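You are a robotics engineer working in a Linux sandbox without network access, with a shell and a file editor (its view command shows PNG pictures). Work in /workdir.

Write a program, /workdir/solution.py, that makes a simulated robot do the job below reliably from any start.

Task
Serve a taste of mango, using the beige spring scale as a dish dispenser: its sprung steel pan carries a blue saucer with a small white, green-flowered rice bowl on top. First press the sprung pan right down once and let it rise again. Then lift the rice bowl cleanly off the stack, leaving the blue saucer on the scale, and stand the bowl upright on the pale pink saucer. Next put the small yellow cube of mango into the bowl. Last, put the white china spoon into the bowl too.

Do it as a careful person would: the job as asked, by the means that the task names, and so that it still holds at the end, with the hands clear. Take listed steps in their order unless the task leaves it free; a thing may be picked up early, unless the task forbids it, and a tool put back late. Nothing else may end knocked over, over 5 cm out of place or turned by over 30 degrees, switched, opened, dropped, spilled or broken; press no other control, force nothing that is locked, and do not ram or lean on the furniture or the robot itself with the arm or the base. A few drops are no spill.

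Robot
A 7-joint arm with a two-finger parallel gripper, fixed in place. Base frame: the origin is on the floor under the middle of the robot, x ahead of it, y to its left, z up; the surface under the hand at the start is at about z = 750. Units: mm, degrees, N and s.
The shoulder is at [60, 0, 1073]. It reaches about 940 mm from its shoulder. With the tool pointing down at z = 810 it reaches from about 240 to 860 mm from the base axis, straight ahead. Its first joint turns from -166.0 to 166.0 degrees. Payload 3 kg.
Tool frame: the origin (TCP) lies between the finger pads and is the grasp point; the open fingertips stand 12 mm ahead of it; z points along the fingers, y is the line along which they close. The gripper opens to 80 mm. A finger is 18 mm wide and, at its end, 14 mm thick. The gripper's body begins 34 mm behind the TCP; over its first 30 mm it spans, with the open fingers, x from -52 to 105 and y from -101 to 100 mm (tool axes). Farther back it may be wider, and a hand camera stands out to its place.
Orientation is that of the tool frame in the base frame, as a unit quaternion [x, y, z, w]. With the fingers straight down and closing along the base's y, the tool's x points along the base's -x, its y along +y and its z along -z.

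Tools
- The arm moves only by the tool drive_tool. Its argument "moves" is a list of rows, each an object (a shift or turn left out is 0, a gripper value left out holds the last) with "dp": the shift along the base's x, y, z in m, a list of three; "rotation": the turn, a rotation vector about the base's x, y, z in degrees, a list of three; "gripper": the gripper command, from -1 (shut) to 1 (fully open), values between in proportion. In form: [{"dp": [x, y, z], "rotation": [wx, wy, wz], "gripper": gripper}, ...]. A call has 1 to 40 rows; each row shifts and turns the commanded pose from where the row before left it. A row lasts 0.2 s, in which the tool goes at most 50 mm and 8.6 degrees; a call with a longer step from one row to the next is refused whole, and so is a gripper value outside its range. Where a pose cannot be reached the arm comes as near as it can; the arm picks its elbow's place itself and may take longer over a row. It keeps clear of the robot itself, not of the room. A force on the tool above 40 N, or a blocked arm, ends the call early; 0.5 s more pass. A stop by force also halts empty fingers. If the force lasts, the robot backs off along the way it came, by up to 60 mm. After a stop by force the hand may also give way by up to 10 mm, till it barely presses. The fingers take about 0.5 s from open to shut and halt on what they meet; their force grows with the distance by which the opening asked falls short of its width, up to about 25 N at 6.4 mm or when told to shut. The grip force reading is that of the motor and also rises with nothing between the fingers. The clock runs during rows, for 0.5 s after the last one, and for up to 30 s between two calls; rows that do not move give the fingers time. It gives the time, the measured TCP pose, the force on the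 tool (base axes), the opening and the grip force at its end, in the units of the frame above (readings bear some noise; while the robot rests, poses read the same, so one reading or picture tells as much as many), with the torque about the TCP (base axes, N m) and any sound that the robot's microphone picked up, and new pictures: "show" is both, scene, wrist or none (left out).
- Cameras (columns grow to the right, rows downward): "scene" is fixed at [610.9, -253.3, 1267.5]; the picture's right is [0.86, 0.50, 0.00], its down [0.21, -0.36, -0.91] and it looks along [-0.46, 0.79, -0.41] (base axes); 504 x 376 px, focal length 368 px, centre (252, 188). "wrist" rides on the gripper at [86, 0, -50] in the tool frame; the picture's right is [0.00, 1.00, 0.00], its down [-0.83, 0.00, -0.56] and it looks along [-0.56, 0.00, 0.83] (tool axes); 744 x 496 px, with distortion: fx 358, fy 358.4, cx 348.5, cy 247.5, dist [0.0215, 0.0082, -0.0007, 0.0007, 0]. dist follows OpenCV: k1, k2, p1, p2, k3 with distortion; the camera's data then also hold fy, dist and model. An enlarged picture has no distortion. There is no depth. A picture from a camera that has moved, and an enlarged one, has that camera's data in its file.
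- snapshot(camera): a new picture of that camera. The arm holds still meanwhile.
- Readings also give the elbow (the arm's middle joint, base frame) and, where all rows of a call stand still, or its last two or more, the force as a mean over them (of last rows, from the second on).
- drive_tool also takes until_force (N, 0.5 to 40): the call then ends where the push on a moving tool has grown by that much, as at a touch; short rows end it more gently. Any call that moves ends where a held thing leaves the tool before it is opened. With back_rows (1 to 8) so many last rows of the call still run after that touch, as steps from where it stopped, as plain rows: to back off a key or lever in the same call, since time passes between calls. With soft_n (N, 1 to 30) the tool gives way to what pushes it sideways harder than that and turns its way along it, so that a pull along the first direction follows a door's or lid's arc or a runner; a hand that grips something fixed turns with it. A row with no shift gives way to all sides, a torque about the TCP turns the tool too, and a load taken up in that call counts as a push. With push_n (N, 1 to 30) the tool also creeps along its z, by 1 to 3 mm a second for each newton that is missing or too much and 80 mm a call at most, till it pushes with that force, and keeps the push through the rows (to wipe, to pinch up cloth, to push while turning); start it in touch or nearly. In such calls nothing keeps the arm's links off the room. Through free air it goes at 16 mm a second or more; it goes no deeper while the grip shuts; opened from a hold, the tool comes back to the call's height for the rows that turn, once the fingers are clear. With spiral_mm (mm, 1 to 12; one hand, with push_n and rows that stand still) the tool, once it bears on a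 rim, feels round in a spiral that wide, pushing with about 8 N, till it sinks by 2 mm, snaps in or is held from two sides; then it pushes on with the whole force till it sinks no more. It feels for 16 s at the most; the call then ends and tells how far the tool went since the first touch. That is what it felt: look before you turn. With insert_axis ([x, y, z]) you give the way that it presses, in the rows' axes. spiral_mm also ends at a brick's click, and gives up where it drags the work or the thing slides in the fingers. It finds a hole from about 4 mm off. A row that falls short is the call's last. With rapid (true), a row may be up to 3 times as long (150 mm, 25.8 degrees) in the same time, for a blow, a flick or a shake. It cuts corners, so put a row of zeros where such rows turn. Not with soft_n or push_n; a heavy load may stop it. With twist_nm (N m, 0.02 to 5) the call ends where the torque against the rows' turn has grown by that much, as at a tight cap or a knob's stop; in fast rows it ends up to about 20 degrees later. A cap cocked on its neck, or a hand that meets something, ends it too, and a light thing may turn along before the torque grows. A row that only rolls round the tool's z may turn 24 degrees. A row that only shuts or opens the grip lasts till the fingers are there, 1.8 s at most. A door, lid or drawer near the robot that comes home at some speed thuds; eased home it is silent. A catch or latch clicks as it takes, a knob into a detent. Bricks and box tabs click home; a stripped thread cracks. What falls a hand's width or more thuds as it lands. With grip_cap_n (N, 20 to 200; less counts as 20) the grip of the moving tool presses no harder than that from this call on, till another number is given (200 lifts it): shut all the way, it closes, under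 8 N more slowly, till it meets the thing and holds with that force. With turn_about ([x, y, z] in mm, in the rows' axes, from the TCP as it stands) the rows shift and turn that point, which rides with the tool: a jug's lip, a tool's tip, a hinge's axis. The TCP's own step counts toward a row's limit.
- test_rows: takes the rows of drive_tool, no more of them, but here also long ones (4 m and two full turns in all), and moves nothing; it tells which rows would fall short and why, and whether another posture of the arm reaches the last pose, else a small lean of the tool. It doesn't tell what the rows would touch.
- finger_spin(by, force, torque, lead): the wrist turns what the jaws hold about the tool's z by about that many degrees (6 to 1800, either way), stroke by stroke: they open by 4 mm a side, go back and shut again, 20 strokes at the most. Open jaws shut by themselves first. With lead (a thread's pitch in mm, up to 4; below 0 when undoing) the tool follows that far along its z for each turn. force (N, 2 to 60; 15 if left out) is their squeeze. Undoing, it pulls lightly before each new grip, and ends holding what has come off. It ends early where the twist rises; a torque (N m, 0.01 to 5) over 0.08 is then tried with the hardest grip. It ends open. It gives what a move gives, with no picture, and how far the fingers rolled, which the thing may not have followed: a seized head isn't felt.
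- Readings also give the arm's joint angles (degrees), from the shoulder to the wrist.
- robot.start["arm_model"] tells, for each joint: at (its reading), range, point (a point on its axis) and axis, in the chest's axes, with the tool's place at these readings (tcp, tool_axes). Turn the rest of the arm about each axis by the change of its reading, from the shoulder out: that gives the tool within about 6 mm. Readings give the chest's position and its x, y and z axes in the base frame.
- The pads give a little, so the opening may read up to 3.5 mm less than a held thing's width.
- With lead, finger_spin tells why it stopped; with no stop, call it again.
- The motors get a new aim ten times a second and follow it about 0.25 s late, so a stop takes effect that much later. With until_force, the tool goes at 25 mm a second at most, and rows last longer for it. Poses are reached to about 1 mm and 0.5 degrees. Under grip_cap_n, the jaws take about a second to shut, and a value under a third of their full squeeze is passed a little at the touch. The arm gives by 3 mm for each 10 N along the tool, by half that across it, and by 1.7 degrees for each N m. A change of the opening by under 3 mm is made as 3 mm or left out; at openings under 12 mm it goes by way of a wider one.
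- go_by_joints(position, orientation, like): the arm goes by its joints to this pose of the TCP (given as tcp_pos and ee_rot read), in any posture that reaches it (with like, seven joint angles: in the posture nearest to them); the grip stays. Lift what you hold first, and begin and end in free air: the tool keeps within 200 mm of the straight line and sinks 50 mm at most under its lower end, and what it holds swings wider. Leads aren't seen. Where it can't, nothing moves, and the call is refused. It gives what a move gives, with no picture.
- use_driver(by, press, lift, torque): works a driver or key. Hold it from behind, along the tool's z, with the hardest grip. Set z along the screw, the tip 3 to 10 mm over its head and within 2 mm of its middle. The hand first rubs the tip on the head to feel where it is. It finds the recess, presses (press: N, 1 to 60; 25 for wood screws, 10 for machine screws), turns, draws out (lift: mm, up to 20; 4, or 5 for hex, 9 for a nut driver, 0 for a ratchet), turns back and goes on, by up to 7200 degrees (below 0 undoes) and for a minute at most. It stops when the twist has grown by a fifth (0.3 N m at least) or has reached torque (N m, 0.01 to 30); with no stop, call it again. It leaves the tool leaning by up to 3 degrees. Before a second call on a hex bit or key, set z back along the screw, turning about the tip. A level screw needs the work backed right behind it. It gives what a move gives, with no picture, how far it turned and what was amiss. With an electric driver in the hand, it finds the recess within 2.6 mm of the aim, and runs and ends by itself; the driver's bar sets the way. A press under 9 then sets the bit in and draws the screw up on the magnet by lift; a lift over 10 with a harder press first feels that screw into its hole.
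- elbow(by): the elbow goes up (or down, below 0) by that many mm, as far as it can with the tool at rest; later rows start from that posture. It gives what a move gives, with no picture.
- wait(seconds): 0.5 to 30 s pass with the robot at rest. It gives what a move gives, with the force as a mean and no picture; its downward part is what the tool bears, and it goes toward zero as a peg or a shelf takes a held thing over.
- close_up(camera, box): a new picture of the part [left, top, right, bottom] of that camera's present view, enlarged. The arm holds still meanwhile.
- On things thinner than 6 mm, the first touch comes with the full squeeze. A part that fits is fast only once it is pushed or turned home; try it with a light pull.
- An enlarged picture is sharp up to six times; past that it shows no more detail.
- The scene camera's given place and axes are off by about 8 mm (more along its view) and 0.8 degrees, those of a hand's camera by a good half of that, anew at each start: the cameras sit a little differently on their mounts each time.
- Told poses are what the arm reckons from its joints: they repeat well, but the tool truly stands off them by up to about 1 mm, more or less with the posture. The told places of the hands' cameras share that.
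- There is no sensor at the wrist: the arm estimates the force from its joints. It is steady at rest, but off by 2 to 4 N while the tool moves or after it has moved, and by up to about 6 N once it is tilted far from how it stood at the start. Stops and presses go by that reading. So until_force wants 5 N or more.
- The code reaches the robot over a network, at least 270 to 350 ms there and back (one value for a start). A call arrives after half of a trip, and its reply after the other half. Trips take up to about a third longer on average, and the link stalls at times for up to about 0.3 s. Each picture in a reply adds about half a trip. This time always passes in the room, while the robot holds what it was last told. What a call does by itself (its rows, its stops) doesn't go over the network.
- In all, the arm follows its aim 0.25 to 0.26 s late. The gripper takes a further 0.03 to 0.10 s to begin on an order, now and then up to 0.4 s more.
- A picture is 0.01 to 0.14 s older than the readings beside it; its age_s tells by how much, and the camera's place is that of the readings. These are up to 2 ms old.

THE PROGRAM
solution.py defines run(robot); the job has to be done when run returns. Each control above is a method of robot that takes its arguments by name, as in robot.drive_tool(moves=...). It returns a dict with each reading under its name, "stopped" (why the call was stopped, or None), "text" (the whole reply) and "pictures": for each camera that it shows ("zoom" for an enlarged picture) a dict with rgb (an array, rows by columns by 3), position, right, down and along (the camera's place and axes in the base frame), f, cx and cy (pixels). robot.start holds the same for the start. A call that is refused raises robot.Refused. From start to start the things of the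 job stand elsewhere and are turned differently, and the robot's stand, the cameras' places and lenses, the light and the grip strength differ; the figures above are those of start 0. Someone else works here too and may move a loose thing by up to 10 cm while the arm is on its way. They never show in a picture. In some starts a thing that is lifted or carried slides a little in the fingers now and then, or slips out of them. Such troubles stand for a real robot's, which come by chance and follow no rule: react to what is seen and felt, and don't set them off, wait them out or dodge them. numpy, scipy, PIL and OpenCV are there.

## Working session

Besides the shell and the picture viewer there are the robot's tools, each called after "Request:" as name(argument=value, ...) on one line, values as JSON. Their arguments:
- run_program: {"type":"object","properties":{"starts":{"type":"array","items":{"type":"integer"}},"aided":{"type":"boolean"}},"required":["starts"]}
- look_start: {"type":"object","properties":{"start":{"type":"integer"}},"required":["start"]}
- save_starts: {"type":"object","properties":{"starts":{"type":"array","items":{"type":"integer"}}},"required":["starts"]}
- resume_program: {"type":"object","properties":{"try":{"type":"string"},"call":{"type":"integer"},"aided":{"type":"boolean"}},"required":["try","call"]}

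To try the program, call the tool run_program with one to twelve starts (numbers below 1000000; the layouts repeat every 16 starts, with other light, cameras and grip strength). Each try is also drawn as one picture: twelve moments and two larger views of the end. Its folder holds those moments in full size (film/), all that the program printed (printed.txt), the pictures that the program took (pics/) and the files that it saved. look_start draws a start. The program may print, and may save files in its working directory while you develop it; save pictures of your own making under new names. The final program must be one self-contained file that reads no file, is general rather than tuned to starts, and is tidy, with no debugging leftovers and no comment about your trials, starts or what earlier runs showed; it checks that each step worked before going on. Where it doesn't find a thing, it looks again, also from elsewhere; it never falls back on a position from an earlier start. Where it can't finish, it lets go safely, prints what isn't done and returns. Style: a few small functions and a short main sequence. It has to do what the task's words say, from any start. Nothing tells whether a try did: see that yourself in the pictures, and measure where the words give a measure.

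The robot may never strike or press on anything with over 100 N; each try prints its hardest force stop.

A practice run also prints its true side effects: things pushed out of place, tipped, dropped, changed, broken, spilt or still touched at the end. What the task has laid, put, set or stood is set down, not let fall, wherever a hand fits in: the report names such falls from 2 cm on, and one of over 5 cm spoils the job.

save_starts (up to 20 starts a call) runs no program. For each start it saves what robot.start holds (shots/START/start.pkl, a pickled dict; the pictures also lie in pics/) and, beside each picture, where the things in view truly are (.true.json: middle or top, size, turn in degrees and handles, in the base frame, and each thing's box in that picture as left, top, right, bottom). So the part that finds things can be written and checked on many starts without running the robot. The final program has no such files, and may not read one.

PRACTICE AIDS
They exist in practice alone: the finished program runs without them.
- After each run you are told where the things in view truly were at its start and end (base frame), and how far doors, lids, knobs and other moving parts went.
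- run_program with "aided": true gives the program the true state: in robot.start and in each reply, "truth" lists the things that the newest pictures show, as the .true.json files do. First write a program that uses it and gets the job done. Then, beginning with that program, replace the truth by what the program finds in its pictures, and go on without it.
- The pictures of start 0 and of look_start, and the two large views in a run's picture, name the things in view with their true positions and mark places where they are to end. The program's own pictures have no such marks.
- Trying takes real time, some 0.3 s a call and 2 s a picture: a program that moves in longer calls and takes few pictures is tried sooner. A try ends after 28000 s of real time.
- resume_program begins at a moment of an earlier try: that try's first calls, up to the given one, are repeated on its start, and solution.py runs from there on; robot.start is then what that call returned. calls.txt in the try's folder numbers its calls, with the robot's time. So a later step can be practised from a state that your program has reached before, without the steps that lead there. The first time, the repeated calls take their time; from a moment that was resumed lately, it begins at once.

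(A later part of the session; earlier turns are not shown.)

```bash
cd /workdir && cat src/e_job.py
```

```text
# ---------------------------------------------------------------- looking round

# Viewpoints as (bearing from the scale's, distance from the base, yaw from the scale's bearing, pitch).
VIEWPOINTS = ((-32, 560, 12, 15), (-4, 480, -30, 10), (8, 620, 85, 15), (30, 560, -10, 15))
VIEW_HEIGHT = TABLE + 440

# A way from behind the mast on the robot's own stand, round it and over the shoulder, to the front.
ROUND_THE_MAST = [pose_at(point) for point in
                  ((-330, 330, 1200), (-380, 100, 1200), (-280, -60, 1350), (-20, -20, 1350), (400, 200, 1280))]


def viewpoints(stack):
    return [pose_at(distance * unit(bearing(stack) + side) + VIEW_HEIGHT * UP, bearing(stack) + yaw, pitch)
            for side, distance, yaw, pitch in VIEWPOINTS]


def work_area(stack):
    """The middle of the part of the table between the scale and the robot, and its reach."""
    return stack[:3] - 160 * unit(bearing(stack)), 560


def come_to_front(arm):
    """Free the arm if the mast stands between it and the front."""
    if not arm.reaches(ROUND_THE_MAST[-1:]) and arm.reaches(ROUND_THE_MAST):
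        arm.follow(ROUND_THE_MAST, 25)
        arm.raise_elbow()


def find_scale(arm):
    """Look for the pan with the blue saucer, first where the start's pictures suggest it."""
    everywhere = TABLE * UP, 950
    hint = find([View(picture) for picture in arm.robot.start["pictures"].values()], "stack", *everywhere, lenience=0.5)
    sweep = bearing(arm.pose) + np.array([0, -30, 30, -60, 60, -90, 90])
    for angle in ([] if hint is None else [bearing(hint)]) + [*sweep[abs(sweep) < 130]]:
        pose = pose_at(570 * unit(angle) + (VIEW_HEIGHT + 40) * UP, angle)
        if arm.reaches([pose]):
            arm.follow([pose], 40)
        view = arm.look()
        stack = find([view], "stack", *everywhere)
        if stack is not None:
            return stack, view
    raise Unfinished("the scale was not found")


def survey(arm):
    """Calibrate the wrist camera and map the scale, the things of the job and all else."""
    come_to_front(arm)
    stack, view = find_scale(arm)
    views = [view]
    for pose in viewpoints(stack):
        arm.follow([pose], 40)
        views.append(arm.look())
    arm.raise_elbow()
    middle, reach = work_area(stack)
    arm.mount = calibrate(views, grid(middle, reach, 1.5))
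    stack = find(views, "stack", stack, 130)
    if stack is None:
        raise Unfinished("the scale was not found again")
    found = {name: find(views, name, middle, reach) for name in ("saucer", "mango", "spoon")}
    found.update(stack=stack, bowl=pose_at([*stack[:2], ON_SCALE]))
    arm.places = {name: pose for name, pose in found.items() if pose is not None}
    radii = {"stack": 125, "saucer": 85, "spoon": 36}
    known = [(pose, radii[name]) for name, pose in arm.places.items() if name in radii]
    arm.bulk["stack"] = scale_points(views, stack)
    arm.clutter = clutter_points(views, grid(middle, reach, 2), known)


def looks_around(arm, name):
    """Places seen for a thing: from close by first if the hand is loaded, then from all viewpoints, twice."""
    start, stack = arm.pose, arm.places["stack"]
    if len(arm.load) and name in arm.places:
        for pose in (start + pose_at(ahead * unit(start[3]) + 110 * UP) for ahead in (-100, 0, 100)):
            if arm.fits(pose) and arm.travel(pose):
                yield find_near(arm.look(), name, arm.places[name])
    for offset in ([0, 0, 0, 0, 0, 0], [-30, -30, 50, 20, -8, 0]):
        views = []
        for pose in viewpoints(stack):
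            arm.travel(pose + offset)
            views.append(arm.look())
        arm.raise_elbow()
        yield find(views, name, *work_area(stack), arm.doubted)


def locate(arm, name):
    for place in looks_around(arm, name):
        if place is not None:
            arm.places[name] = place
            return
    raise Unfinished(f"the {name} was not found")


def doubt(arm, name):
    """Look for the thing anew, trusting its last place less."""
    arm.doubted.append(arm.places[name])
    locate(arm, name)


def line_up(arm, name, plan):
    """Hover by a thing until a fresh picture confirms the plan for it: (hover, goal), or None on losing the load."""
    view, hidden_at = None, None
    if name not in arm.places:
        locate(arm, name)
    for near in range(6, 66, 6):
        way = plan(arm.places[name], view)
        if way is None:
            view = None
            doubt(arm, name)
            continue
        offset = way[0] - arm.pose
        if view and np.linalg.norm(offset[:3]) < near and abs(offset[3:]).sum() < near:
            return way
        arrived = not arm.has_lost_load() and arm.travel(way[0])
        if arm.has_lost_load():
            return None
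        view = arm.look() if arrived else None
        seen = view and find_near(view, name, arm.places[name])
        if seen is not None:
            arm.places[name] = seen
        elif view and (hidden_at is None or apart(hidden_at, arm.places[name]) > 5):
            view, hidden_at = None, arm.places[name]
            doubt(arm, name)
    raise Unfinished(f"the hand found no clear way to the {name}")


# ---------------------------------------------------------------- pressing the pan

def over_rim(stack, view):
    """The flat ends of the shut fingers 9 mm over the pan's near edge, clear of its inner slope: (hover, goal)."""
    heading = bearing(stack)
    goal = pose_at(stack[:3] - PAN_RADIUS * unit(heading) + (PAN_HEIGHT + 25) * UP, heading, -20)
    return goal + pose_at(HOVER * UP), goal


def push_to_stop(arm):
    """Push down from just over the pan until it gives no more; True if that took its whole travel."""
    rest, slack = arm.pose[2] - 9, arm.reading["ft_force"][2]
    arm.shift(-30, 3)
    depth, force, giving = 0, 0, True
    while giving and depth < PAN_TRAVEL + 8 and force < 32 and arm.shift(-3, 1):
        before, depth, force = depth, rest - arm.pose[2], arm.reading["ft_force"][2] - slack
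        giving = depth < PAN_TRAVEL - 3 or depth - before > 0.8
    arm.shift(45, 4)
    return force > 8 and abs(depth - PAN_TRAVEL) < 5


def press_pan(arm):
    """Press the pan right down, and see that it stands at its old height again."""
    arm.grip(0)
    for _ in range(3):
        hover, goal = line_up(arm, "stack", over_rim)
        pressed = arm.follow([goal], 10, until_force=8) and push_to_stop(arm)
        arm.follow([hover])
        if pressed:
            line_up(arm, "stack", over_rim)
            arm.places["bowl"] = pose_at([*arm.places["stack"][:2], ON_SCALE])
            return
    raise Unfinished("the pan did not go right down")


# ---------------------------------------------------------------- how each thing is taken, put and checked

def bowl_grasps():
    """One finger in and one out of the rim, leaning with the wall: (hand in the thing's axes, cost)."""
    return [(pose_at(46.7 * unit(yaw - 90 * side) + 41 * UP, yaw, 0, 15 * side), 0)
            for yaw, side in product(range(0, 360, 12), (1, -1))]


def mango_grasps():
    """Across the narrower way if there is room, leaning or a little askew if there is not."""
    return [(pose_at(shift * unit(face + skew) + 22 * UP, face + skew, pitch),
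             abs(skew) / 3 + abs(pitch) / 6 + abs(shift) / 2 + face % 180 / 25)
            for face, skew, pitch, shift in product((0, 90, 180, 270), (0, -12, 12, -24, 24),
                                                    (0, -10, -18, -25, 10, 20, 30, 45), (0, -6, 6))]


def spoon_grasps():
    """On the handle near the head, the fingertips just off the table, best with half the lean it will have in the bowl."""
    return [(pose_at([-along, 0, 13 + abs(pitch) / 9 + abs(roll) / 3], yaw, pitch, roll),
             abs(pitch + 10 * np.cos(np.radians(yaw))) / 6 + abs(roll) + (along - 43) / 2)
            for along, yaw, pitch, roll in product((43, 53), (0, 180), range(-20, 41, 10), (0, -10, 10))]


def bowl_goals(saucer, hold, width):
    """Upright in the middle of the saucer: (poses of the hand, costs)."""
    feet = np.array([pose_at([*saucer[:2], ON_SAUCER], yaw) for yaw in range(0, 360, 12)])
    return hand_pose(matrix(feet) @ hold), 0


def mango_goals(bowl, hold, width):
    """As deep in the bowl as leaves the fingers room to open, and with them straight down."""
    ahead = np.linalg.solve(hold, [0, 0, 12, 1])[0]
    hands = [pose_at(bowl[:3] - ahead * unit(yaw) + (width + 6) * UP, yaw) for yaw in range(0, 360, 12)]
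    return hand_pose(matrix(np.array(hands))), 0


def spoon_goals(bowl, hold, width):
    """The head down over the mango and the handle over the rim."""
    options = product(range(0, 360, 12), ((20, 30), (10, 41)))
    heads = np.array([pose_at(bowl[:3] + 11 * unit(yaw) + height * UP, yaw, pitch) for yaw, (pitch, height) in options])
    return hand_pose(matrix(heads) @ hold), (20 - heads[:, 4]) / 2


def bowl_served(view, bowl, released):
    """The near half of the saucer's edge, which the bowl does not hide, shows evenly round it."""
    under = pose_at([*bowl[:2], TABLE], bearing(view.position - bowl[:3]))
    saucer, score = refine(view, HALF_SAUCER._replace(share=0.6), under, [4, 4, 0, 0, 0, 0])
    return score > 0.3 and apart(saucer, under) < 10


def mango_served(view, bowl, released):
    """Yellow shows over the bowl's floor."""
    inside = bowl[:3] + (BOWL_FLOOR + 20) * UP + np.array([oval(r, r, 0, 12) for r in (5, 12, 19)])
    return view.read(view.colours["yellow"], inside).mean() > 0.25


def spoon_served(view, bowl, released):
    """The spoon shows with its head in the bowl."""
    spoon, score = refine(view, SPOON._replace(colour="pale"), released, [5, 5, 3, 6, 3, 5])
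    return score > 0.25 and apart(spoon, bowl) < 35


# opening: of the fingers on their way in; leaning: they come in along their own axis; soft: it takes a light grip;
# rise: its height over its goal while the target is looked at; sink: how far past the goal it feels for support;
# early: how far short of the goal it may find it; slack: how far the fingers open to let go.
Item = namedtuple("Item", "name target grasps goals served opening leaning soft rise sink early slack")
SERVE_BOWL = Item("bowl", "saucer", bowl_grasps, bowl_goals, bowl_served, 34, False, False, 46, 8, 5, 22)
SERVE_MANGO = Item("mango", "bowl", mango_grasps, mango_goals, mango_served, 48, True, True, 64, 0, 5, 5)
SERVE_SPOON = Item("spoon", "bowl", spoon_grasps, spoon_goals, spoon_served, 22, True, False, 44, 3, 11, 12)


# ---------------------------------------------------------------- picking and placing

def squeeze_lightly(arm):
    """Narrow the grip, in fine steps with a run-up each, until the mango first presses back.
    The jaws bite if they go further; a faint force counts where it holds them short of the opening."""
    for opening in np.arange(32.6, 22, -0.15):
        arm.grip(opening + 5, opening, cap=20)
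        if arm.reading["gripper_force"] > (0.9 if arm.reading["finger_gap"] > opening + 0.1 else 1.4):
            return


def pick(arm, item):
    """Grasp and lift the item; gives the hand's frame in the item's, or None."""
    grasps, costs = map(np.array, zip(*item.grasps()))

    def plan(place, view):
        goals = hand_pose(matrix(place) @ matrix(grasps))
        back = turn_of(goals).apply(UP) if item.leaning else UP[None]
        return arm.choose(goals, goals + np.pad(HOVER * back, ((0, 0), (0, 3))), costs, item.opening, item.name)

    arm.grip(item.opening)
    hover, goal = line_up(arm, item.name, plan)
    arm.follow([hover])
    if arm.follow([goal], 5, until_force=7) or np.linalg.norm(arm.pose[:3] - goal[:3]) < 4:
        if item.soft:
            squeeze_lightly(arm)
        else:
            arm.grip(0)
    hold = np.linalg.inv(matrix(arm.places[item.name])) @ matrix(arm.pose)
    if arm.holds():
        arm.follow([hover], 8)
    else:
        arm.doubted.append(arm.places.pop(item.name))
    if not arm.holds():
        arm.grip(item.opening)
        arm.follow([hover], 10)
        return None
    bulk = to_base(hand_pose(np.linalg.inv(hold)), BULK[item.name][::5])
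    arm.load, arm.taken_at = np.pad(bulk, ((0, 0), (0, 1))), (hover, goal)
    del arm.places[item.name]
    return hold


def let_go(arm, slack):
    """Open the fingers and lift them; where they jam, they open a little higher up."""
    width = arm.reading["finger_gap"]
    for _ in range(3):
        arm.grip(width + slack)
        if arm.reading["finger_gap"] > width + slack - 1:
            break
        arm.grip(width)
        arm.shift(4)
    arm.load = NO_LOAD
    arm.shift(HOVER)


def put(arm, item, hold):
    """Carry the item to its target and set it down by touch; gives its pose where it left the fingers."""
    seen_hold = hold

    def plan(target, view):
        nonlocal seen_hold
        if view and not item.soft:
            seen_hold = slid_hold(view, arm.pose, item.name, hold)
        width = arm.reading["finger_gap"]
        goals, costs = item.goals(target, seen_hold, width)
        return arm.choose(goals, goals + pose_at(item.rise * UP), costs, width, item.target if item.soft else None)

    for allowance in (0, 10, 20):
        lined_up = line_up(arm, item.target, plan)
        if lined_up:
            hover, goal = lined_up
            if arm.follow([hover]) and arm.follow([goal + pose_at(14 * UP)], 5, until_force=6):
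                arm.follow([goal - pose_at(item.sink * UP)], 2, until_force=5)
        if not lined_up or arm.has_lost_load() or arm.pose[2] - goal[2] < item.early + allowance:
            released = hand_pose(matrix(arm.pose) @ np.linalg.inv(seen_hold))
            let_go(arm, item.slack)
            return released
        arm.follow([hover], 10)
    raise Unfinished(f"the {item.name} could not be set down")


def is_served(arm, item, released):
    """Look down on the bowl, from two sides if need be, and tell whether the item has ended up right."""
    spot, yaws = arm.places[item.target], np.arange(0, 360, 12)
    for _ in range(2):
        poses = hand_pose(matrix(np.array([pose_at([*spot[:2], TABLE + 150] + 22 * unit(yaw), yaw, 5) for yaw in yaws])))
        way = arm.choose(poses, poses, 0, arm.reading["finger_gap"])
        if way:
            arm.travel(way[0])
        view = arm.look()
        bowl = find_near(view, "bowl", spot)
        if bowl is not None:
            arm.places["bowl"] = bowl
            if item.served(view, bowl, released):
                return True
        yaws = yaws[abs(wrap(yaws - arm.pose[3])) > 50]
    return False


def serve(arm, item):
    """Take the item to its target; one that goes astray is looked for and taken again."""
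    for _ in range(15):
        hold = pick(arm, item)
        if hold is not None and is_served(arm, item, put(arm, item, hold)):
            return
    raise Unfinished(f"the {item.name} kept going astray")


def serve_bowl(arm):
    """Serve the bowl, and see that the blue saucer has stayed on the scale."""
    serve(arm, SERVE_BOWL)
    arm.travel(viewpoints(arm.places["stack"])[1])
    if find([arm.look()], "stack", arm.places["stack"], 30) is None:
        locate(arm, "stack")


def withdraw(arm):
    """Put back whatever is still held, and take the hand clear."""
    if len(arm.load) and arm.holds():
        hover, goal = arm.taken_at
        arm.travel(hover)
        arm.follow([goal], 2, until_force=6)
        let_go(arm, 15)
    if "stack" in arm.places:
        arm.travel(viewpoints(arm.places["stack"])[1])


def run(robot):
    arm = Arm(robot)
    steps = [
        ("look over the table", survey),
        ("press the pan down and let it rise", press_pan),
        ("stand the bowl on the pink saucer, leaving the blue one", serve_bowl),
        ("put the mango into the bowl", lambda arm: serve(arm, SERVE_MANGO)),
        ("put the spoon into the bowl", lambda arm: serve(arm, SERVE_SPOON)),
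    ]
    try:
        while steps:
            steps[0][1](arm)
            steps.pop(0)
        print("Done: the bowl stands on the pink saucer with the mango and the spoon in it.")
    except (Unfinished, robot.Refused) as trouble:
        print(f"Stopped, as {trouble}. Not done: {'; '.join(name for name, _ in steps)}.")
    withdraw(arm)
```

Request:
resume_program(try="050_start152043", call=59, aided=true)

```text
start 152043: the program ran to its end; ended at 1398 s after 541 calls; force stops 0; side effects: mango piece1 broken; picture: runs/051_start152043/film.png
truly, at the start (base frame, mm): spring scale pan middle [424.0, 566.0, 951.0], slid to 2.2 (shut 0.0, open 22.0); green-flowered rice bowl middle [424.0, 566.0, 979.0], turned -135.0 degrees; melamine saucer middle [554.0, 238.0, 761.0], turned -44.0 degrees; mango piece middle [121.0, 554.0, 762.0], turned 13.0 degrees; china spoon middle [215.0, 461.0, 757.0], turned 161.0 degrees; melamine saucer middle [424.0, 566.0, 958.0], turned -135.0 degrees
truly, at the end (base frame, mm): spring scale pan middle [424.0, 566.0, 952.0], slid to 0.6 (shut 0.0, open 22.0); mango piece middle [119.0, 552.0, 762.0], turned 13.0 degrees; china spoon middle [215.0, 461.0, 757.0], turned 161.0 degrees; melamine saucer middle [424.0, 566.0, 960.0], turned -135.0 degrees; spring scale needle middle [376.0, 608.0, 857.0], turned to 10.0 degrees (shut 0.0, open 360.0); spring scale middle [424.0, 566.0, 833.0], turned -135.0 degrees; orange half middle [288.0, 829.0, 771.0], turned -135.0 degrees; small steel tray middle [262.0, 856.0, 757.0], turned -135.0 degrees; orange half middle [235.0, 882.0, 771.0], turned -135.0 degrees
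truly, parts that move: spring scale pan slides from 0 (shut) to 22 (open) mm: 2.2 at the start, 0.6 to 22 on the way, 0.6 at the end; spring scale needle turns from 0 (shut) to 360 (open) degrees: 35.2 at the start, 10 to 356.4 on the way, 10 at the end; salad spinner crank turns from 0 (shut) to 360 (open) degrees: 0 at the start, 0 to 0 on the way, 0 at the end
20 27.4:2.7/2.6 27.9:1.6/1.6 27.5:2.9/2.9 27.4:3.2/3.8 27.4:3.5/3.2 27.9:2.9/3.3 27.3:3.4/3.1! 27.3:3.3/2.2!! 27.5:3.3/1.6! 27.9:1.6/1.7 27.6:2.8/3.3 26.8:3.2/2.8 27.9:1.1/1.6 27.5:2.6/2.0! 23.9:3.5/3.8 21.9:2.7/3.0! 21.6:3.5/3.6 21.9:3.2/2.2!
200 27.4:1.9/1.6! 27.4:2.6/3.0 27.4:2.9/3.4 27.5:2.4/2.8 27.5:3.3/2.4!! 27.4:3.6/4.0 27.4:2.8/2.4!! 28.1:1.6/1.1 27.4:3.1/3.0 27.3:3.3/2.8 27.9:1.6/1.8 27.4:2.2/3.0 27.6:3.1/3.0 27.5:2.8/1.9! 22.0:2.7/3.2 21.8:3.3/3.5! 22.2:2.4/2.4 21.8:3.4/3.2!
```

```bash
cd /workdir && cat src/b_vision.py src/c_plan.py
```

```text
# ---------------------------------------------------------------- pictures

def ramp(value, zero, one):
    return np.clip((value - zero) / (one - zero), 0, 1)


class View:
    """A picture without distortion, with its camera and its colour maps."""

    def __init__(self, picture, mount=np.zeros(6)):
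        self.picture, self.f = picture, picture["f"]
        self.middle = np.array([picture["cx"], picture["cy"]])
        rgb = picture["rgb"]
        if "dist" in picture:
            lens, ideal = (np.array([[self.f, 0, picture["cx"]], [0, fy, picture["cy"]], [0, 0, 1]])
                           for fy in (picture["fy"], self.f))
            size = rgb.shape[1::-1]
            maps = cv2.initUndistortRectifyMap(lens, np.array(picture["dist"]), None, ideal, size, cv2.CV_32FC1)
            rgb = cv2.remap(rgb, *maps, cv2.INTER_LINEAR, borderMode=cv2.BORDER_REPLICATE)
        self.rgb, self.edge_maps = rgb.astype(np.float32), {}
        self.remount(mount)
        hue, saturation, value = cv2.split(cv2.cvtColor(cv2.GaussianBlur(self.rgb, (0, 0), 0.7), cv2.COLOR_RGB2HSV))
        self.hue, self.light = hue, np.percentile(value, 70)
        beige_or_blue = (abs(hue - 35) < 20) | (abs(hue - 203) < 35)
        vivid = ramp(saturation - 0.17 * beige_or_blue, 0.33, 0.43).astype(np.float32)
        self.colours = {
            "pale": ramp(saturation, 0.42, 0.27),
            "white": ramp(saturation, 0.42, 0.27) * ramp(value / self.light, 0.45, 0.75),
            "yellow": ramp(abs(hue - 40), 13, 7) * ramp(saturation, 0.45, 0.65),
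            "blue": ramp(abs(hue - 203), 35, 20) * ramp(saturation, 0.12, 0.25),
            "cloth": vivid * ramp(value / self.light, 0.1, 0.25),
        }

    def remount(self, mount):
        """Correct the camera's told place by a shift and a turn in its own axes."""
        axes = np.array([self.picture[key] for key in ("right", "down", "along")])
        self.position = self.picture["position"] + mount[:3] @ axes
        self.axes = Rotation.from_rotvec(mount[3:], degrees=True).as_matrix() @ axes

    def pixels(self, points):
        local = (points - self.position) @ self.axes.T
        return self.middle + self.f * local[..., :2] / np.maximum(local[..., 2:], 1)

    def on_table(self, pixels):
        rays = np.c_[(pixels - self.middle) / self.f, np.ones(len(pixels))] @ self.axes
        return self.position + rays * (TABLE - self.position[2]) / rays[:, 2:]

    def sees(self, points):
        pixels = self.pixels(points)
        return ((pixels > 0) & (pixels < np.array(self.rgb.shape[1::-1]) - 1)).all(-1)

    def read(self, image, points):
        """The image's values at a two-dimensional array of points."""
        return cv2.remap(image, self.pixels(points).astype(np.float32), None, cv2.INTER_LINEAR)

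    def edges(self, blur):
        """Edge strength against the local contrast, as a vector at twice the edge's angle."""
        if blur not in self.edge_maps:
            smooth = cv2.GaussianBlur(self.rgb / self.light, (0, 0), blur)
            down, across = np.gradient(smooth * blur, axis=(0, 1))
            xx, yy, xy = (across ** 2).sum(2), (down ** 2).sum(2), (across * down).sum(2)
            contrast = (xx + yy) / 2 + cv2.GaussianBlur(xx + yy, (0, 0), 2.5 * blur) + 0.02 ** 2
            self.edge_maps[blur] = np.dstack([yy - xx, -2 * xy]) / contrast[..., None]
        return self.edge_maps[blur]


def calibrate(views, area):
    """The wrist camera's mounting error, from making the views agree on the cloth."""
    pairs = []
    for a, b in combinations(views, 2):
        first, second = (view.read(view.rgb[..., 1], area).astype(np.uint8) for view in (a, b))
        cloth = [cv2.blur(view.read(view.colours["cloth"], area), (15, 15)) > 0.6 for view in (a, b)]
        start = cv2.goodFeaturesToTrack(first, 400, 0.02, 8, mask=(cloth[0] & cloth[1]).astype(np.uint8))
        if start is None:
            continue
        end, good, _ = cv2.calcOpticalFlowPyrLK(first, second, start, None, winSize=(25, 25), maxLevel=2)
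        step = area[1, 1, 0] - area[0, 0, 0]
        spots = [area[0, 0] + step * np.pad(p[good[:, 0] > 0, 0, ::-1], ((0, 0), (0, 1))) for p in (start, end)]
        pairs.append((a, b, a.pixels(spots[0]), b.pixels(spots[1])))

    def misfit(mount):
        for view in views:
            view.remount(mount)
        gaps = [(a.on_table(p) - b.on_table(q))[:, :2].ravel() for a, b, p, q in pairs]
        return np.concatenate(gaps + [mount / [8, 8, 8, 0.8, 0.8, 0.8]])

    mount = np.zeros(6)
    for tolerance in (3, 0.6):
        mount = least_squares(misfit, mount, loss="cauchy", f_scale=tolerance).x
    misfit(mount)
    return mount


# ---------------------------------------------------------------- finding things

# outline, tangents: its edges; sides: how far they drop on the camera's side;
# core, body: points that show its colour; yaws: the turns to try; least: the lowest match;
# share: how much of it has to be in the picture for a full match.
Shape = namedtuple("Shape", "outline tangents sides colour core body yaws least share", defaults=[1.0])


def shape(lines, colour, core, body=None, yaws=(0,), sides=0.0, least=0.3):
    outline = np.vstack(lines)
    tangents = np.vstack([np.gradient(line, axis=0) for line in lines])
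    tangents /= np.linalg.norm(tangents, axis=1, keepdims=True)
    return Shape(outline, tangents, sides, colour, core, core if body is None else body, np.array(yaws), least)


def cube_shape(length, width, height):
    corners = np.array([[1, 1, 0], [-1, 1, 0], [-1, -1, 0], [1, -1, 0]]) * [length / 2 - 0.4, width / 2 - 0.4, 0]
    top = (height - 2) * UP
    lines = [np.linspace(a, b, 14)[1:-1] + top for a, b in zip(corners, np.roll(corners, -1, 0))]
    body = np.vstack([oval(9, 9, height, 8), corners * 0.7 + top, top])
    return shape(lines, "yellow", oval(7, 7, height, 6), body, range(0, 180, 10), sides=height - 4, least=0.33)


def spoon_shape():
    """The origin lies under the middle of the head, and the handle runs along -x."""
    handle = np.linspace([-40, 0, 11.5], [-96, 0, 4], 12)
    lines = [oval(26.5, 20.7, 11, 32), handle + [0, 3.8, 0], handle - [0, 3.8, 0]]
    body = np.vstack([oval(19, 14, 9, 10), handle])
    return shape(lines, "white", oval(12, 12, 9, 6), body, range(0, 360, 4), least=0.66)


STACK = shape([oval(PAN_RADIUS, PAN_RADIUS, PAN_HEIGHT, 48), oval(75, 75, 217, 48)],
              "blue", oval(67, 67, 215, 24), least=0.17)
BOWL = shape([oval(53.7, 53.7, 55.3, 96)], "white", oval(44, 44, BOWL_HEIGHT, 16), least=0.42)
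SAUCER = shape([oval(69.6, 69.6, 21, 72)], "white", oval(62, 62, 20, 24), least=0.42)
HALF_SAUCER = shape([np.roll(SAUCER.outline, 16, 0)[:33]], "pale", np.roll(SAUCER.core, 5, 0)[:11])
MANGO = cube_shape(32, 28, 24)
SPOON = spoon_shape()

# The ways in which each thing may stand, as (shape, height of its foot).
STANCES = {
    "stack": [(STACK, TABLE)],
    "saucer": [(SAUCER, TABLE)],
    "bowl": [(BOWL, ON_SCALE), (BOWL, ON_SAUCER), (BOWL, TABLE)],
    "mango": [(MANGO, TABLE), (cube_shape(32, 24, 28), TABLE), (cube_shape(28, 24, 32), TABLE)],
    "spoon": [(SPOON, TABLE)],
}


def match(view, thing, poses, detail):
    """How well the thing shows at each pose, by its edges at this detail and by its colour."""
    points = to_base(poses, thing.outline)
    tangents = to_base(poses, thing.outline + thing.tangents) - points
    facing = (np.cross(tangents, UP) * (view.position - points)).sum(-1) > 0
    points = points - thing.sides * facing[..., None] * UP
    u, v = np.moveaxis(view.pixels(points + tangents) - view.pixels(points), -1, 0)
    size = view.f / np.median(np.linalg.norm(poses[:, :3] - view.position, axis=1))
    edges = view.read(view.edges(max(1, round(detail * size))), points)
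    along = (edges[..., 0] * (u * u - v * v) + edges[..., 1] * 2 * u * v) / (u * u + v * v + 1e-9)
    body = to_base(poses, thing.body)
    scores = along.mean(1) / np.maximum(view.sees(points).mean(1), thing.share)
    scores *= view.read(view.colours[thing.colour], body).mean(1) / np.maximum(view.sees(body).mean(1), thing.share)
    if thing.colour == "yellow":  # printed fruit is shaded, the mango is of one hue
        scores /= 1 + (view.read(view.hue, body).std(1) / 3) ** 2
    return scores


def match_many(view, thing, poses, detail):
    return np.concatenate([[]] + [match(view, thing, poses[i:i + 4000], detail) for i in range(0, len(poses), 4000)])


def refine(view, thing, pose, spread):
    """The best pose near this one, and its match; spread tells how free each part of it is."""
    random = np.random.default_rng(0)
    for narrowing in 0.78 ** np.arange(14):
        poses = np.vstack([pose, pose + random.normal(size=(120, 6)) * spread * narrowing])
        scores = match(view, thing, poses, 1.5 if narrowing > 0.4 else 0.5)
        pose = poses[scores.argmax()]
    return pose, scores.max()


def search(view, thing, centre, reach):
    """Places for the thing, level with the centre and within reach of it, as (pose, match)."""
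    spots = grid(centre, reach, 3)
    tint = view.read(view.colours[thing.colour], spots + thing.core.mean(0) * UP)
    around = cv2.blur(tint, (25, 25))
    merit = np.mean([view.read(view.colours[thing.colour], spots + point) for point in thing.core], 0)
    merit = np.where(merit > 0.25, merit - around / 2, 0).ravel()
    best = np.argsort(-merit)[:40000 // len(thing.yaws)]
    spots = spots.reshape(-1, 3)[best[merit[best] > 0]]
    poses = np.zeros((len(spots), len(thing.yaws), 6))
    poses[..., :3], poses[..., 3] = spots[:, None], thing.yaws
    poses = poses.reshape(-1, 6)
    scores = match_many(view, thing, poses, 1.5)
    found = []
    while len(found) < 4 and len(scores) and scores.max() > thing.least / 3:
        pose = poses[scores.argmax()]
        found.append(refine(view, thing, pose, [2, 2, 0, 3 * (len(thing.yaws) > 1), 0, 0]))
        scores[apart(poses, pose) < 20] = 0
    return sorted(found, key=lambda item: -item[1])


def find(views, name, centre, reach, doubted=(), lenience=1.0, share=1.0):
    """The thing's pose by its best match in these views, or None. Doubted places count for less."""
    found = []
    for view, (thing, level) in product(views, STANCES[name]):
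        thing = thing._replace(least=thing.least * lenience, share=share)
        found += [(pose, score - sum(apart(pose, place) < 12 for place in doubted) / 4)
                  for pose, score in search(view, thing, pose_at([*centre[:2], level]), reach) if score > thing.least]
    return max(found, key=lambda item: item[1])[0] if found else None


def find_near(view, name, expected):
    """The same in a close view, which may cut the thing off; a spoon's head alone would not tell its turn."""
    return find([view], name, expected, 130, lenience=0.85, share=0.8 if name == "spoon" else 0.5)


def slid_hold(view, hand, name, hold):
    """The hand's frame in that of the held thing, corrected if the picture shows that it has slid."""
    if np.linalg.inv(hold)[0, 3] > 20:  # the fingers hide it from the camera
        return hold
    slides = np.array([[x, 0, -drop, 0, swing, 0]
                       for x, drop, swing in product(range(-7, 8), range(24), range(-60, 61, 3))], float)
    poses = hand_pose(matrix(hand) @ matrix(slides) @ np.linalg.inv(hold))
    thing = STANCES[name][0][0]._replace(colour="pale", share=0.3)
    scores = match_many(view, thing, poses, 1.0) - abs(slides) @ [0.01, 0, 0.003, 0, 0.004, 0]
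    shift = np.linalg.norm(poses[scores.argmax(), :3] - poses[abs(slides).sum(1).argmin(), :3])
    return np.linalg.inv(matrix(poses[scores.argmax()])) @ matrix(hand) if scores.max() > 0.3 and shift > 11 else hold


# ---------------------------------------------------------------- keeping clear

def columns(spots, heights):
    """Points that fill upright columns standing on the table."""
    return np.vstack([spots[heights >= level] * [1, 1, 0] + (TABLE + level) * UP for level in range(4, 200, 8)])


def bare_cloth(views, points):
    return np.max([view.read(view.colours["cloth"], points) for view in views], 0)


def scale_points(views, stack):
    """Points on the scale, from its foot: the pan, and the square body turned to fit the cloth that it hides."""
    square = grid(np.zeros(3), SCALE_HALF_WIDTH, 7).reshape(-1, 3)
    footprints = to_base(np.array([pose_at(stack, yaw) for yaw in range(0, 90, 2)]), square)
    footprint = footprints[bare_cloth(views, footprints).mean(1).argmin()]
    pan = [oval(radius, radius, height, 90)
           for radius, height in ((PAN_RADIUS, PAN_HEIGHT), (90, 204), (70, 196), (75, 219), (40, 200))]
    return np.vstack([columns(footprint, np.full(len(footprint), SCALE_HEIGHT)) - stack[:3]] + pan)


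def clutter_points(views, area, known):
    """Whatever else hides the cloth, as high as the views agree on it; known holds (pose, radius) to leave out."""
    bare = ndimage.binary_opening(ndimage.binary_closing(bare_cloth(views, area) > 0.5, iterations=2), iterations=3)
    table = cv2.fillConvexPoly(np.zeros(bare.shape, np.uint8), cv2.convexHull(cv2.findNonZero(bare.astype(np.uint8))), 1)
    hidden = ndimage.binary_fill_holes(~bare & ndimage.binary_erosion(table, iterations=12))
    for pose, radius in known:
        hidden &= apart(area, pose) > radius
    hidden = ndimage.binary_opening(hidden, iterations=4)
    levels, costs = np.arange(0, 160, 6), []
    for level in levels:
        layer = area + level * UP
        shots = [np.where(view.sees(layer)[..., None], view.read(view.rgb, layer) / view.light, np.nan) for view in views]
        gaps = [np.fmin(abs(a - b).sum(2), 0.5) for a, b in combinations(shots, 2)]
        costs.append(cv2.GaussianBlur(np.mean(gaps, 0), (0, 0), 5) + level / 3000)
    heights = ndimage.maximum_filter(ndimage.median_filter(levels[np.argmin(costs, 0)], 11) * hidden, 45) + 4
    keep = (slice(None, None, 3),) * 2
    return columns(area[keep][hidden[keep]], heights[keep][hidden[keep]])


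def balls(xs, ys, zs, radius):
    return np.array([[x, y, z, radius] for x, y, z in product(xs, ys, zs)], float)


# Balls that wrap the hand, in the axes of its pose: body, box, camera, stalk and wrist.
HAND = np.vstack([
    balls([0], np.linspace(-82, 82, 11), [52], 20), balls([0], np.linspace(-76, 76, 8), [76], 28),
    balls([40], [-8, 8], [67, 80], 16), balls([-92], [0], [59], 17), balls([-68], [0], [70], 10),
    balls([-48], [0], [79], 10), balls([0], [-60, 60], [128], 32), balls([0], [0], [125, 165, 205, 250], 48),
])
NO_LOAD = np.zeros((0, 4))
HOVER = 75.0

# Points on the loose things, in their own axes.
BULK = {
    "bowl": np.vstack([oval(radius, radius, height, 48)
                       for radius, height in ((BOWL_RADIUS, BOWL_HEIGHT), (47, 28), (25, 0))]),
    "saucer": oval(70, 70, 22, 60),
    "mango": np.vstack([MANGO.outline, MANGO.outline * [1, 1, 0]]),
    "spoon": SPOON.outline,
}


def forearm_balls(poses):
    """Centres of balls that wrap the forearm, with the elbow up and leaning a little to the right."""
    def direction(vector):
        return vector / np.linalg.norm(vector, axis=-1, keepdims=True)

    back = turn_of(poses).as_matrix()[..., 2]
    flange, elbow = poses[:, :3] + 207 * back, SHOULDER + 200 * UP
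    for _ in range(3):
        left = direction(np.cross(elbow - flange, back))
        wrist = flange + 88 * np.cross(back, left)
        line, span = direction(wrist - SHOULDER), np.linalg.norm(wrist - SHOULDER, axis=1, keepdims=True)
        along = np.minimum((span ** 2 + 327 ** 2 - 393 ** 2) / (2 * span), 327)
        right = direction(np.cross(line, UP))
        elbow = SHOULDER + along * line + np.sqrt(327 ** 2 - along ** 2) * (0.95 * np.cross(right, line) + 0.3 * right)
    return np.stack([wrist + up * direction(elbow - wrist) + side * left
                     for up, side in ((0, 0), (0, 70), (80, 70), (160, 50), (220, 0), (300, 0))], 1)


def clearance(obstacles, poses, opening, load):
    """The gap between the arm, with the balls of its load, and the nearest obstacle, for each pose."""
    fingers = balls([0], [-opening / 2 - 7, opening / 2 + 7], [-5, 8, 22], 4)
    parts = np.vstack([HAND, fingers, load])
    centres = np.concatenate([to_base(poses, parts[:, :3]), forearm_balls(poses)], 1)
    radii = np.r_[parts[:, 3], [56] * 6]
    gaps = obstacles.query(centres, distance_upper_bound=100)[0] - radii
    over_table = centres[:, :len(HAND), 2] - HAND[:, 3] - TABLE
    return np.minimum(gaps.min(1), over_table.min(1) + 6)


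def spaced(path, step, turn):
    """The path's poses after the first, at most step and turn apart, with a pause at each corner."""
    poses = []
    for a, b in zip(path, path[1:]):
        count = int(np.ceil(max(np.linalg.norm(b[:3] - a[:3]) / step, abs(b[3:] - a[3:]).sum() / turn)))
        if count:
            poses += [*np.linspace(a, b, count + 1)[1:], b]
    return np.array(poses[:-1] or path[-1:])


def routes(start, end, stack):
    """Ways between two poses, the short and low ones first: straight, round the scale or over it."""
    def outside(pose, berth):
        return pose + pose_at(max(0, berth - apart(pose, stack)) * unit(bearing(pose - stack)))

    yield [start, end]
    for height, berth in product((0, TABLE + 160, TABLE + 340), (0, 220, 280, 340)):
        first, last = outside(start, berth), outside(end, berth)
        between = [outside(pose, berth) for pose in np.linspace(first, last, 5)] if berth else [first.copy(), last.copy()]
        for pose in between:
            pose[2] = max(start[2], end[2], height)
        yield [start, first, *between, last, end]
```

```bash
cd /workdir && ls runs/051_start152043 && wc -l runs/051_start152043/calls.txt && sed -n 380,470p runs/051_start152043/calls.txt | cut -c1-200; cat exp_bite5.py; cat explib.py
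```

```text
calls.txt
film
film.png
printed.txt
solution.py
600 runs/051_start152043/calls.txt
380 866.7 s drive_tool
381 869.0 s drive_tool
382 871.9 s drive_tool
383 873.5 s drive_tool
384 875.9 s drive_tool
385 878.3 s drive_tool
386 880.9 s drive_tool
387 883.3 s drive_tool
388 885.5 s drive_tool
389 887.9 s drive_tool
390 890.8 s drive_tool
391 892.9 s drive_tool
392 895.3 s drive_tool
393 898.1 s drive_tool
394 899.8 s drive_tool
395 902.0 s drive_tool
396 904.0 s drive_tool
397 906.0 s drive_tool
398 908.6 s drive_tool
399 911.0 s drive_tool
400 913.4 s drive_tool
401 915.9 s drive_tool
402 918.3 s drive_tool
403 921.1 s drive_tool
404 923.3 s drive_tool
405 925.7 s drive_tool
406 928.5 s drive_tool
407 929.9 s drive_tool
408 932.3 s drive_tool
409 934.5 s drive_tool
410 936.7 s drive_tool
411 938.7 s drive_tool
412 940.7 s drive_tool
413 942.9 s drive_tool
414 945.1 s drive_tool
415 947.3 s drive_tool
416 950.1 s drive_tool
417 952.3 s drive_tool
418 953.9 s drive_tool
419 955.3 s drive_tool
420 958.1 s drive_tool
421 959.7 s drive_tool
422 962.2 s drive_tool
423 964.5 s drive_tool
424 966.5 s drive_tool
425 968.5 s drive_tool
426 970.5 s drive_tool
427 975.0 s drive_tool
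428 977.0 s drive_tool
429 979.4 s drive_tool
430 982.3 s drive_tool
431 984.5 s drive_tool
432 986.4 s drive_tool
433 987.6 s drive_tool
434 990.4 s drive_tool
435 992.0 s drive_tool
436 994.2 s drive_tool
437 996.6 s drive_tool
438 999.0 s drive_tool
439 1001.1 s drive_tool
440 1003.1 s drive_tool
441 1005.3 s drive_tool
442 1007.9 s drive_tool
443 1010.6 s drive_tool
444 1013.1 s drive_tool
445 1015.3 s drive_tool
446 1017.5 s drive_tool
447 1019.9 s drive_tool
448 1022.3 s drive_tool
449 1024.5 s drive_tool
450 1026.9 s drive_tool
451 1029.0 s drive_tool
452 1031.2 s drive_tool
453 1033.5 s drive_tool
454 1035.9 s drive_tool
455 1038.0 s drive_tool
456 1040.2 s drive_tool
457 1042.2 s drive_tool
458 1044.6 s drive_tool
459 1046.8 s drive_tool
460 1049.0 s drive_tool
461 1051.4 s drive_tool
462 1053.6 s drive_tool
463 1055.7 s drive_tool
464 1057.9 s drive_tool
465 1060.3 s drive_tool
466 1062.3 s drive_tool
467 1064.5 s drive_tool
468 1067.4 s drive_tool
469 1069.6 s drive_tool
470 1072.0 s drive_tool
import numpy as np
def g(o, **k): return dict(gripper=float(o/40-1), **k)
def run(robot):
    rnd=np.random.default_rng(SEED); top=TOP; yaw=0; out=[]
    for k in range(TRIALS):
        new=rnd.uniform(-5,5); robot.drive_tool(moves=[g(42),{},dict(rotation=[0,0,(new-yaw)/2]),dict(rotation=[0,0,(new-yaw)/2])]); yaw=new
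        opening, log = top+1.4+rnd.uniform(0,.2), []
        while opening > 13:
            r=robot.drive_tool(moves=[g(opening+5),{},{},g(opening),{},{}], grip_cap_n=20)
            f=r['gripper_force']; log.append(f"{opening:.1f}:{r['finger_gap']}/{f}")
            if f > 0.9: break
            opening -= 0.2
        z=[dict(dp=[0,0,d/1000]) for d in (6,0,-3,3,-3,3,0,0)]
        robot.drive_tool(moves=z); fs=np.mean([robot.wait(seconds=0.5)['gripper_force'] for _ in range(2)])
        robot.drive_tool(moves=[dict(dp=[0,0,-0.003])]*2)
        out.append(f'{opening:.1f}:{f}/{fs:.1f}'+('LOST' if fs<0.4 else ''))
        if opening<top-0.9 or f>8: print(k,f'DENT {top-opening:.1f}',' '.join(log[4:12])); top=opening if f<8 else top
        if top<15: break
    print(' '.join(out))
    robot.drive_tool(moves=[g(48),{}])
import pickle
import numpy as np
from scipy.spatial.transform import Rotation as Rot

DOWN = Rot.from_quat([0, 1, 0, 0])
def orient(heading, pitch=0, roll=0):
    return Rot.from_euler('ZYX', [heading, pitch, roll], degrees=True) * DOWN

class Arm:
    def __init__(s, robot):
        s.robot = robot; s.last = robot.start; s.log = []
    @property
    def pos(s): return np.array(s.last['tcp_pos'], float)
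    @property
    def rot(s): return Rot.from_quat(s.last['ee_rot'])
    def go(s, pos, rot=None, grip=None, step=45, **kw):
        rot = s.rot if rot is None else rot
        d = np.array(pos) - s.pos
        w = (rot * s.rot.inv()).as_rotvec(degrees=True)
        n = int(max(1, np.ceil(np.linalg.norm(d) / step), np.ceil(np.linalg.norm(w) / 8)))
        row = {'dp': list(d / n / 1000), 'rotation': list(w / n)}
        if grip is not None: row['gripper'] = grip / 40 - 1
        s.last = s.robot.drive_tool(moves=[row] * n, **kw)
        print('go', np.round(pos), 'err', np.round(s.pos - pos, 1), round(np.degrees((rot * s.rot.inv()).magnitude()), 2), (s.last['stopped'] or '')[:50], 'F', s.last['ft_force'], 'gap', s.last['finger_gap'], s.last['gripper_force'])
    def snap(s, tag, cam='wrist'):
        r = s.robot.snapshot(camera=cam)
        s.log.append((tag, s.pos, s.rot.as_quat(), r['pictures'][cam], r.get('truth')))
        return r['pictures'][cam]
    def zoom(s, tag, p, pt, half, cam='wrist'):
        v = np.array(pt) - p['position']; z = v @ p['along']
        u = p['cx'] + p['f'] * (v @ p['right']) / z; w = p['cy'] + p['f'] * (v @ p['down']) / z
        h = half * p['f'] / z
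        H, W = p['rgb'].shape[:2]
        r = s.robot.close_up(camera=cam, box=[int(max(0, u - h)), int(max(0, w - h)), int(min(W, u + h)), int(min(H, w + h))])
        s.log.append((tag, s.pos, s.rot.as_quat(), r['pictures']['zoom'], r.get('truth')))
    def look(s, pt, dist, heading, pitch=0):
        R = orient(heading, pitch)
        s.go(np.array(pt) - R.apply(np.array([86, 0, -50]) + dist * np.array([-.5636, 0, .8261])), R)

    def grip(s, w, **kw):
        s.last = s.robot.drive_tool(moves=[{'gripper': w / 40 - 1}, {}, {}], **kw)
        print('grip', w, s.last['finger_gap'], s.last['gripper_force'], s.last['ft_force'], s.last['ft_torque'], s.last['stopped'])
def unit(a): return np.array([np.cos(np.radians(a)), np.sin(np.radians(a)), 0])
Z = np.array([0, 0, 1.])
```

View /workdir/runs/051_start152043/film.png

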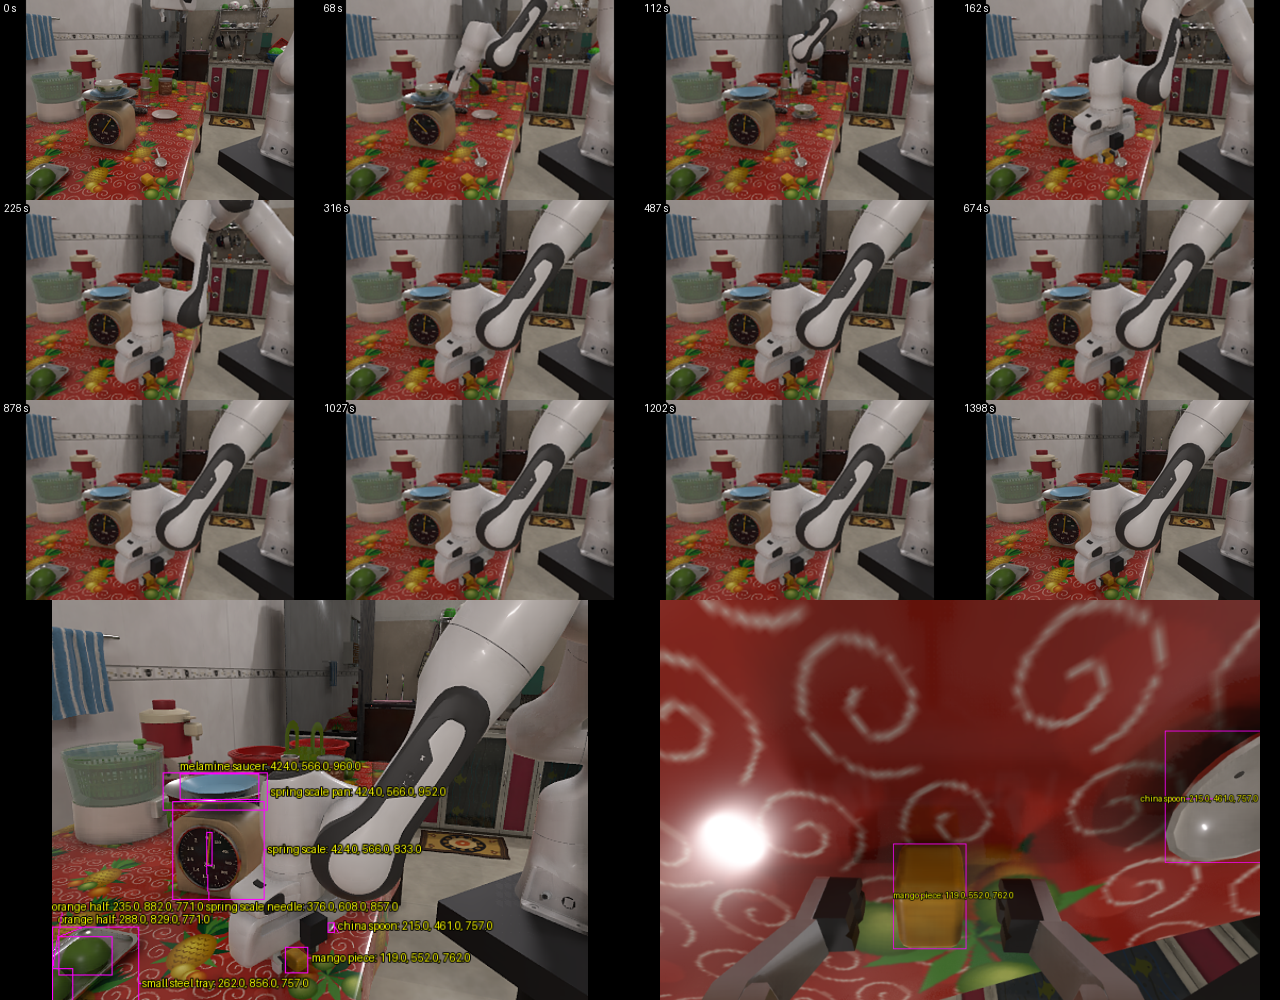

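```bash
cd /workdir && cat > exp_hold2.py <<'EOF'
import numpy as np
def g(o, **k): return dict(gripper=float(o/40-1), **k)
def run(robot):
    rnd=np.random.default_rng(1); top=27.5; home=np.array(robot.start['tcp_pos']); logs=[]
    def go(p, step):
        n=0
        for _ in range(8):
            d=p-np.array(go.r['tcp_pos']); m=int(np.ceil(np.linalg.norm(d)/step))
            if np.linalg.norm(d)<1.5: break
            go.r=robot.drive_tool(moves=[dict(dp=(d/m/1000).tolist())]*m); n+='left the tool' in (go.r['stopped'] or '')
        return n
    for k in range(31):
        cap=(20,200)[k%2]; robot.drive_tool(moves=[g(42),{},{}], grip_cap_n=cap); log=[]
        for opening in np.arange(top+1+rnd.uniform(0,.15),20,-0.15):
            go.r=r=robot.drive_tool(moves=[g(opening+5),{},{},g(opening),{},{}])
            log.append(f"{opening:.2f}:{r['finger_gap']}/{r['gripper_force']}")
            if r['gripper_force'] > (0.9 if r['finger_gap']>opening+0.1 else 1.4): break
        dent=opening<top-0.8
        top=min(top,opening+0.3) if dent else top
        n=go(home+[0,0,75],8)+go(home+[0,-150,140],25)+go(home+[0,0,75],25); f=go.r['gripper_force']; gap=go.r['finger_gap']; n+=go(home,8)
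        logs.append(f"{k} cap{cap} "+' '.join(log)+f" -> {gap}/{f} {go.r['finger_gap']}/{go.r['gripper_force']}"+'!'*n)
    open('steps.txt','w').write('\n'.join(logs))
    robot.drive_tool(moves=[g(48),{}])
EOF
cp exp_hold2.py solution.py
```

```text
(no output)
```

Request:
resume_program(try="050_start152043", call=59, aided=true)

```text
start 152043: the program ran to its end; ended at 1171 s after 460 calls; force stops 0; side effects: mango piece1 broken; picture: runs/052_start152043/film.png
truly, at the start (base frame, mm): spring scale pan middle [424.0, 566.0, 951.0], slid to 2.2 (shut 0.0, open 22.0); green-flowered rice bowl middle [424.0, 566.0, 979.0], turned -135.0 degrees; melamine saucer middle [554.0, 238.0, 761.0], turned -44.0 degrees; mango piece middle [121.0, 554.0, 762.0], turned 13.0 degrees; china spoon middle [215.0, 461.0, 757.0], turned 161.0 degrees; melamine saucer middle [424.0, 566.0, 958.0], turned -135.0 degrees
truly, at the end (base frame, mm): spring scale pan middle [424.0, 566.0, 952.0], slid to 0.6 (shut 0.0, open 22.0); mango piece middle [120.0, 551.0, 762.0], turned 13.0 degrees; china spoon middle [215.0, 461.0, 757.0], turned 161.0 degrees; melamine saucer middle [424.0, 566.0, 960.0], turned -135.0 degrees; spring scale needle middle [376.0, 608.0, 857.0], turned to 10.0 degrees (shut 0.0, open 360.0); spring scale middle [424.0, 566.0, 833.0], turned -135.0 degrees; orange half middle [288.0, 829.0, 771.0], turned -135.0 degrees; small steel tray middle [262.0, 856.0, 757.0], turned -135.0 degrees; orange half middle [235.0, 882.0, 771.0], turned -135.0 degrees
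truly, parts that move: spring scale pan slides from 0 (shut) to 22 (open) mm: 2.2 at the start, 0.6 to 2.2 on the way, 0.6 at the end; spring scale needle turns from 0 (shut) to 360 (open) degrees: 10 at the start, 10 to 10 on the way, 10 at the end
```

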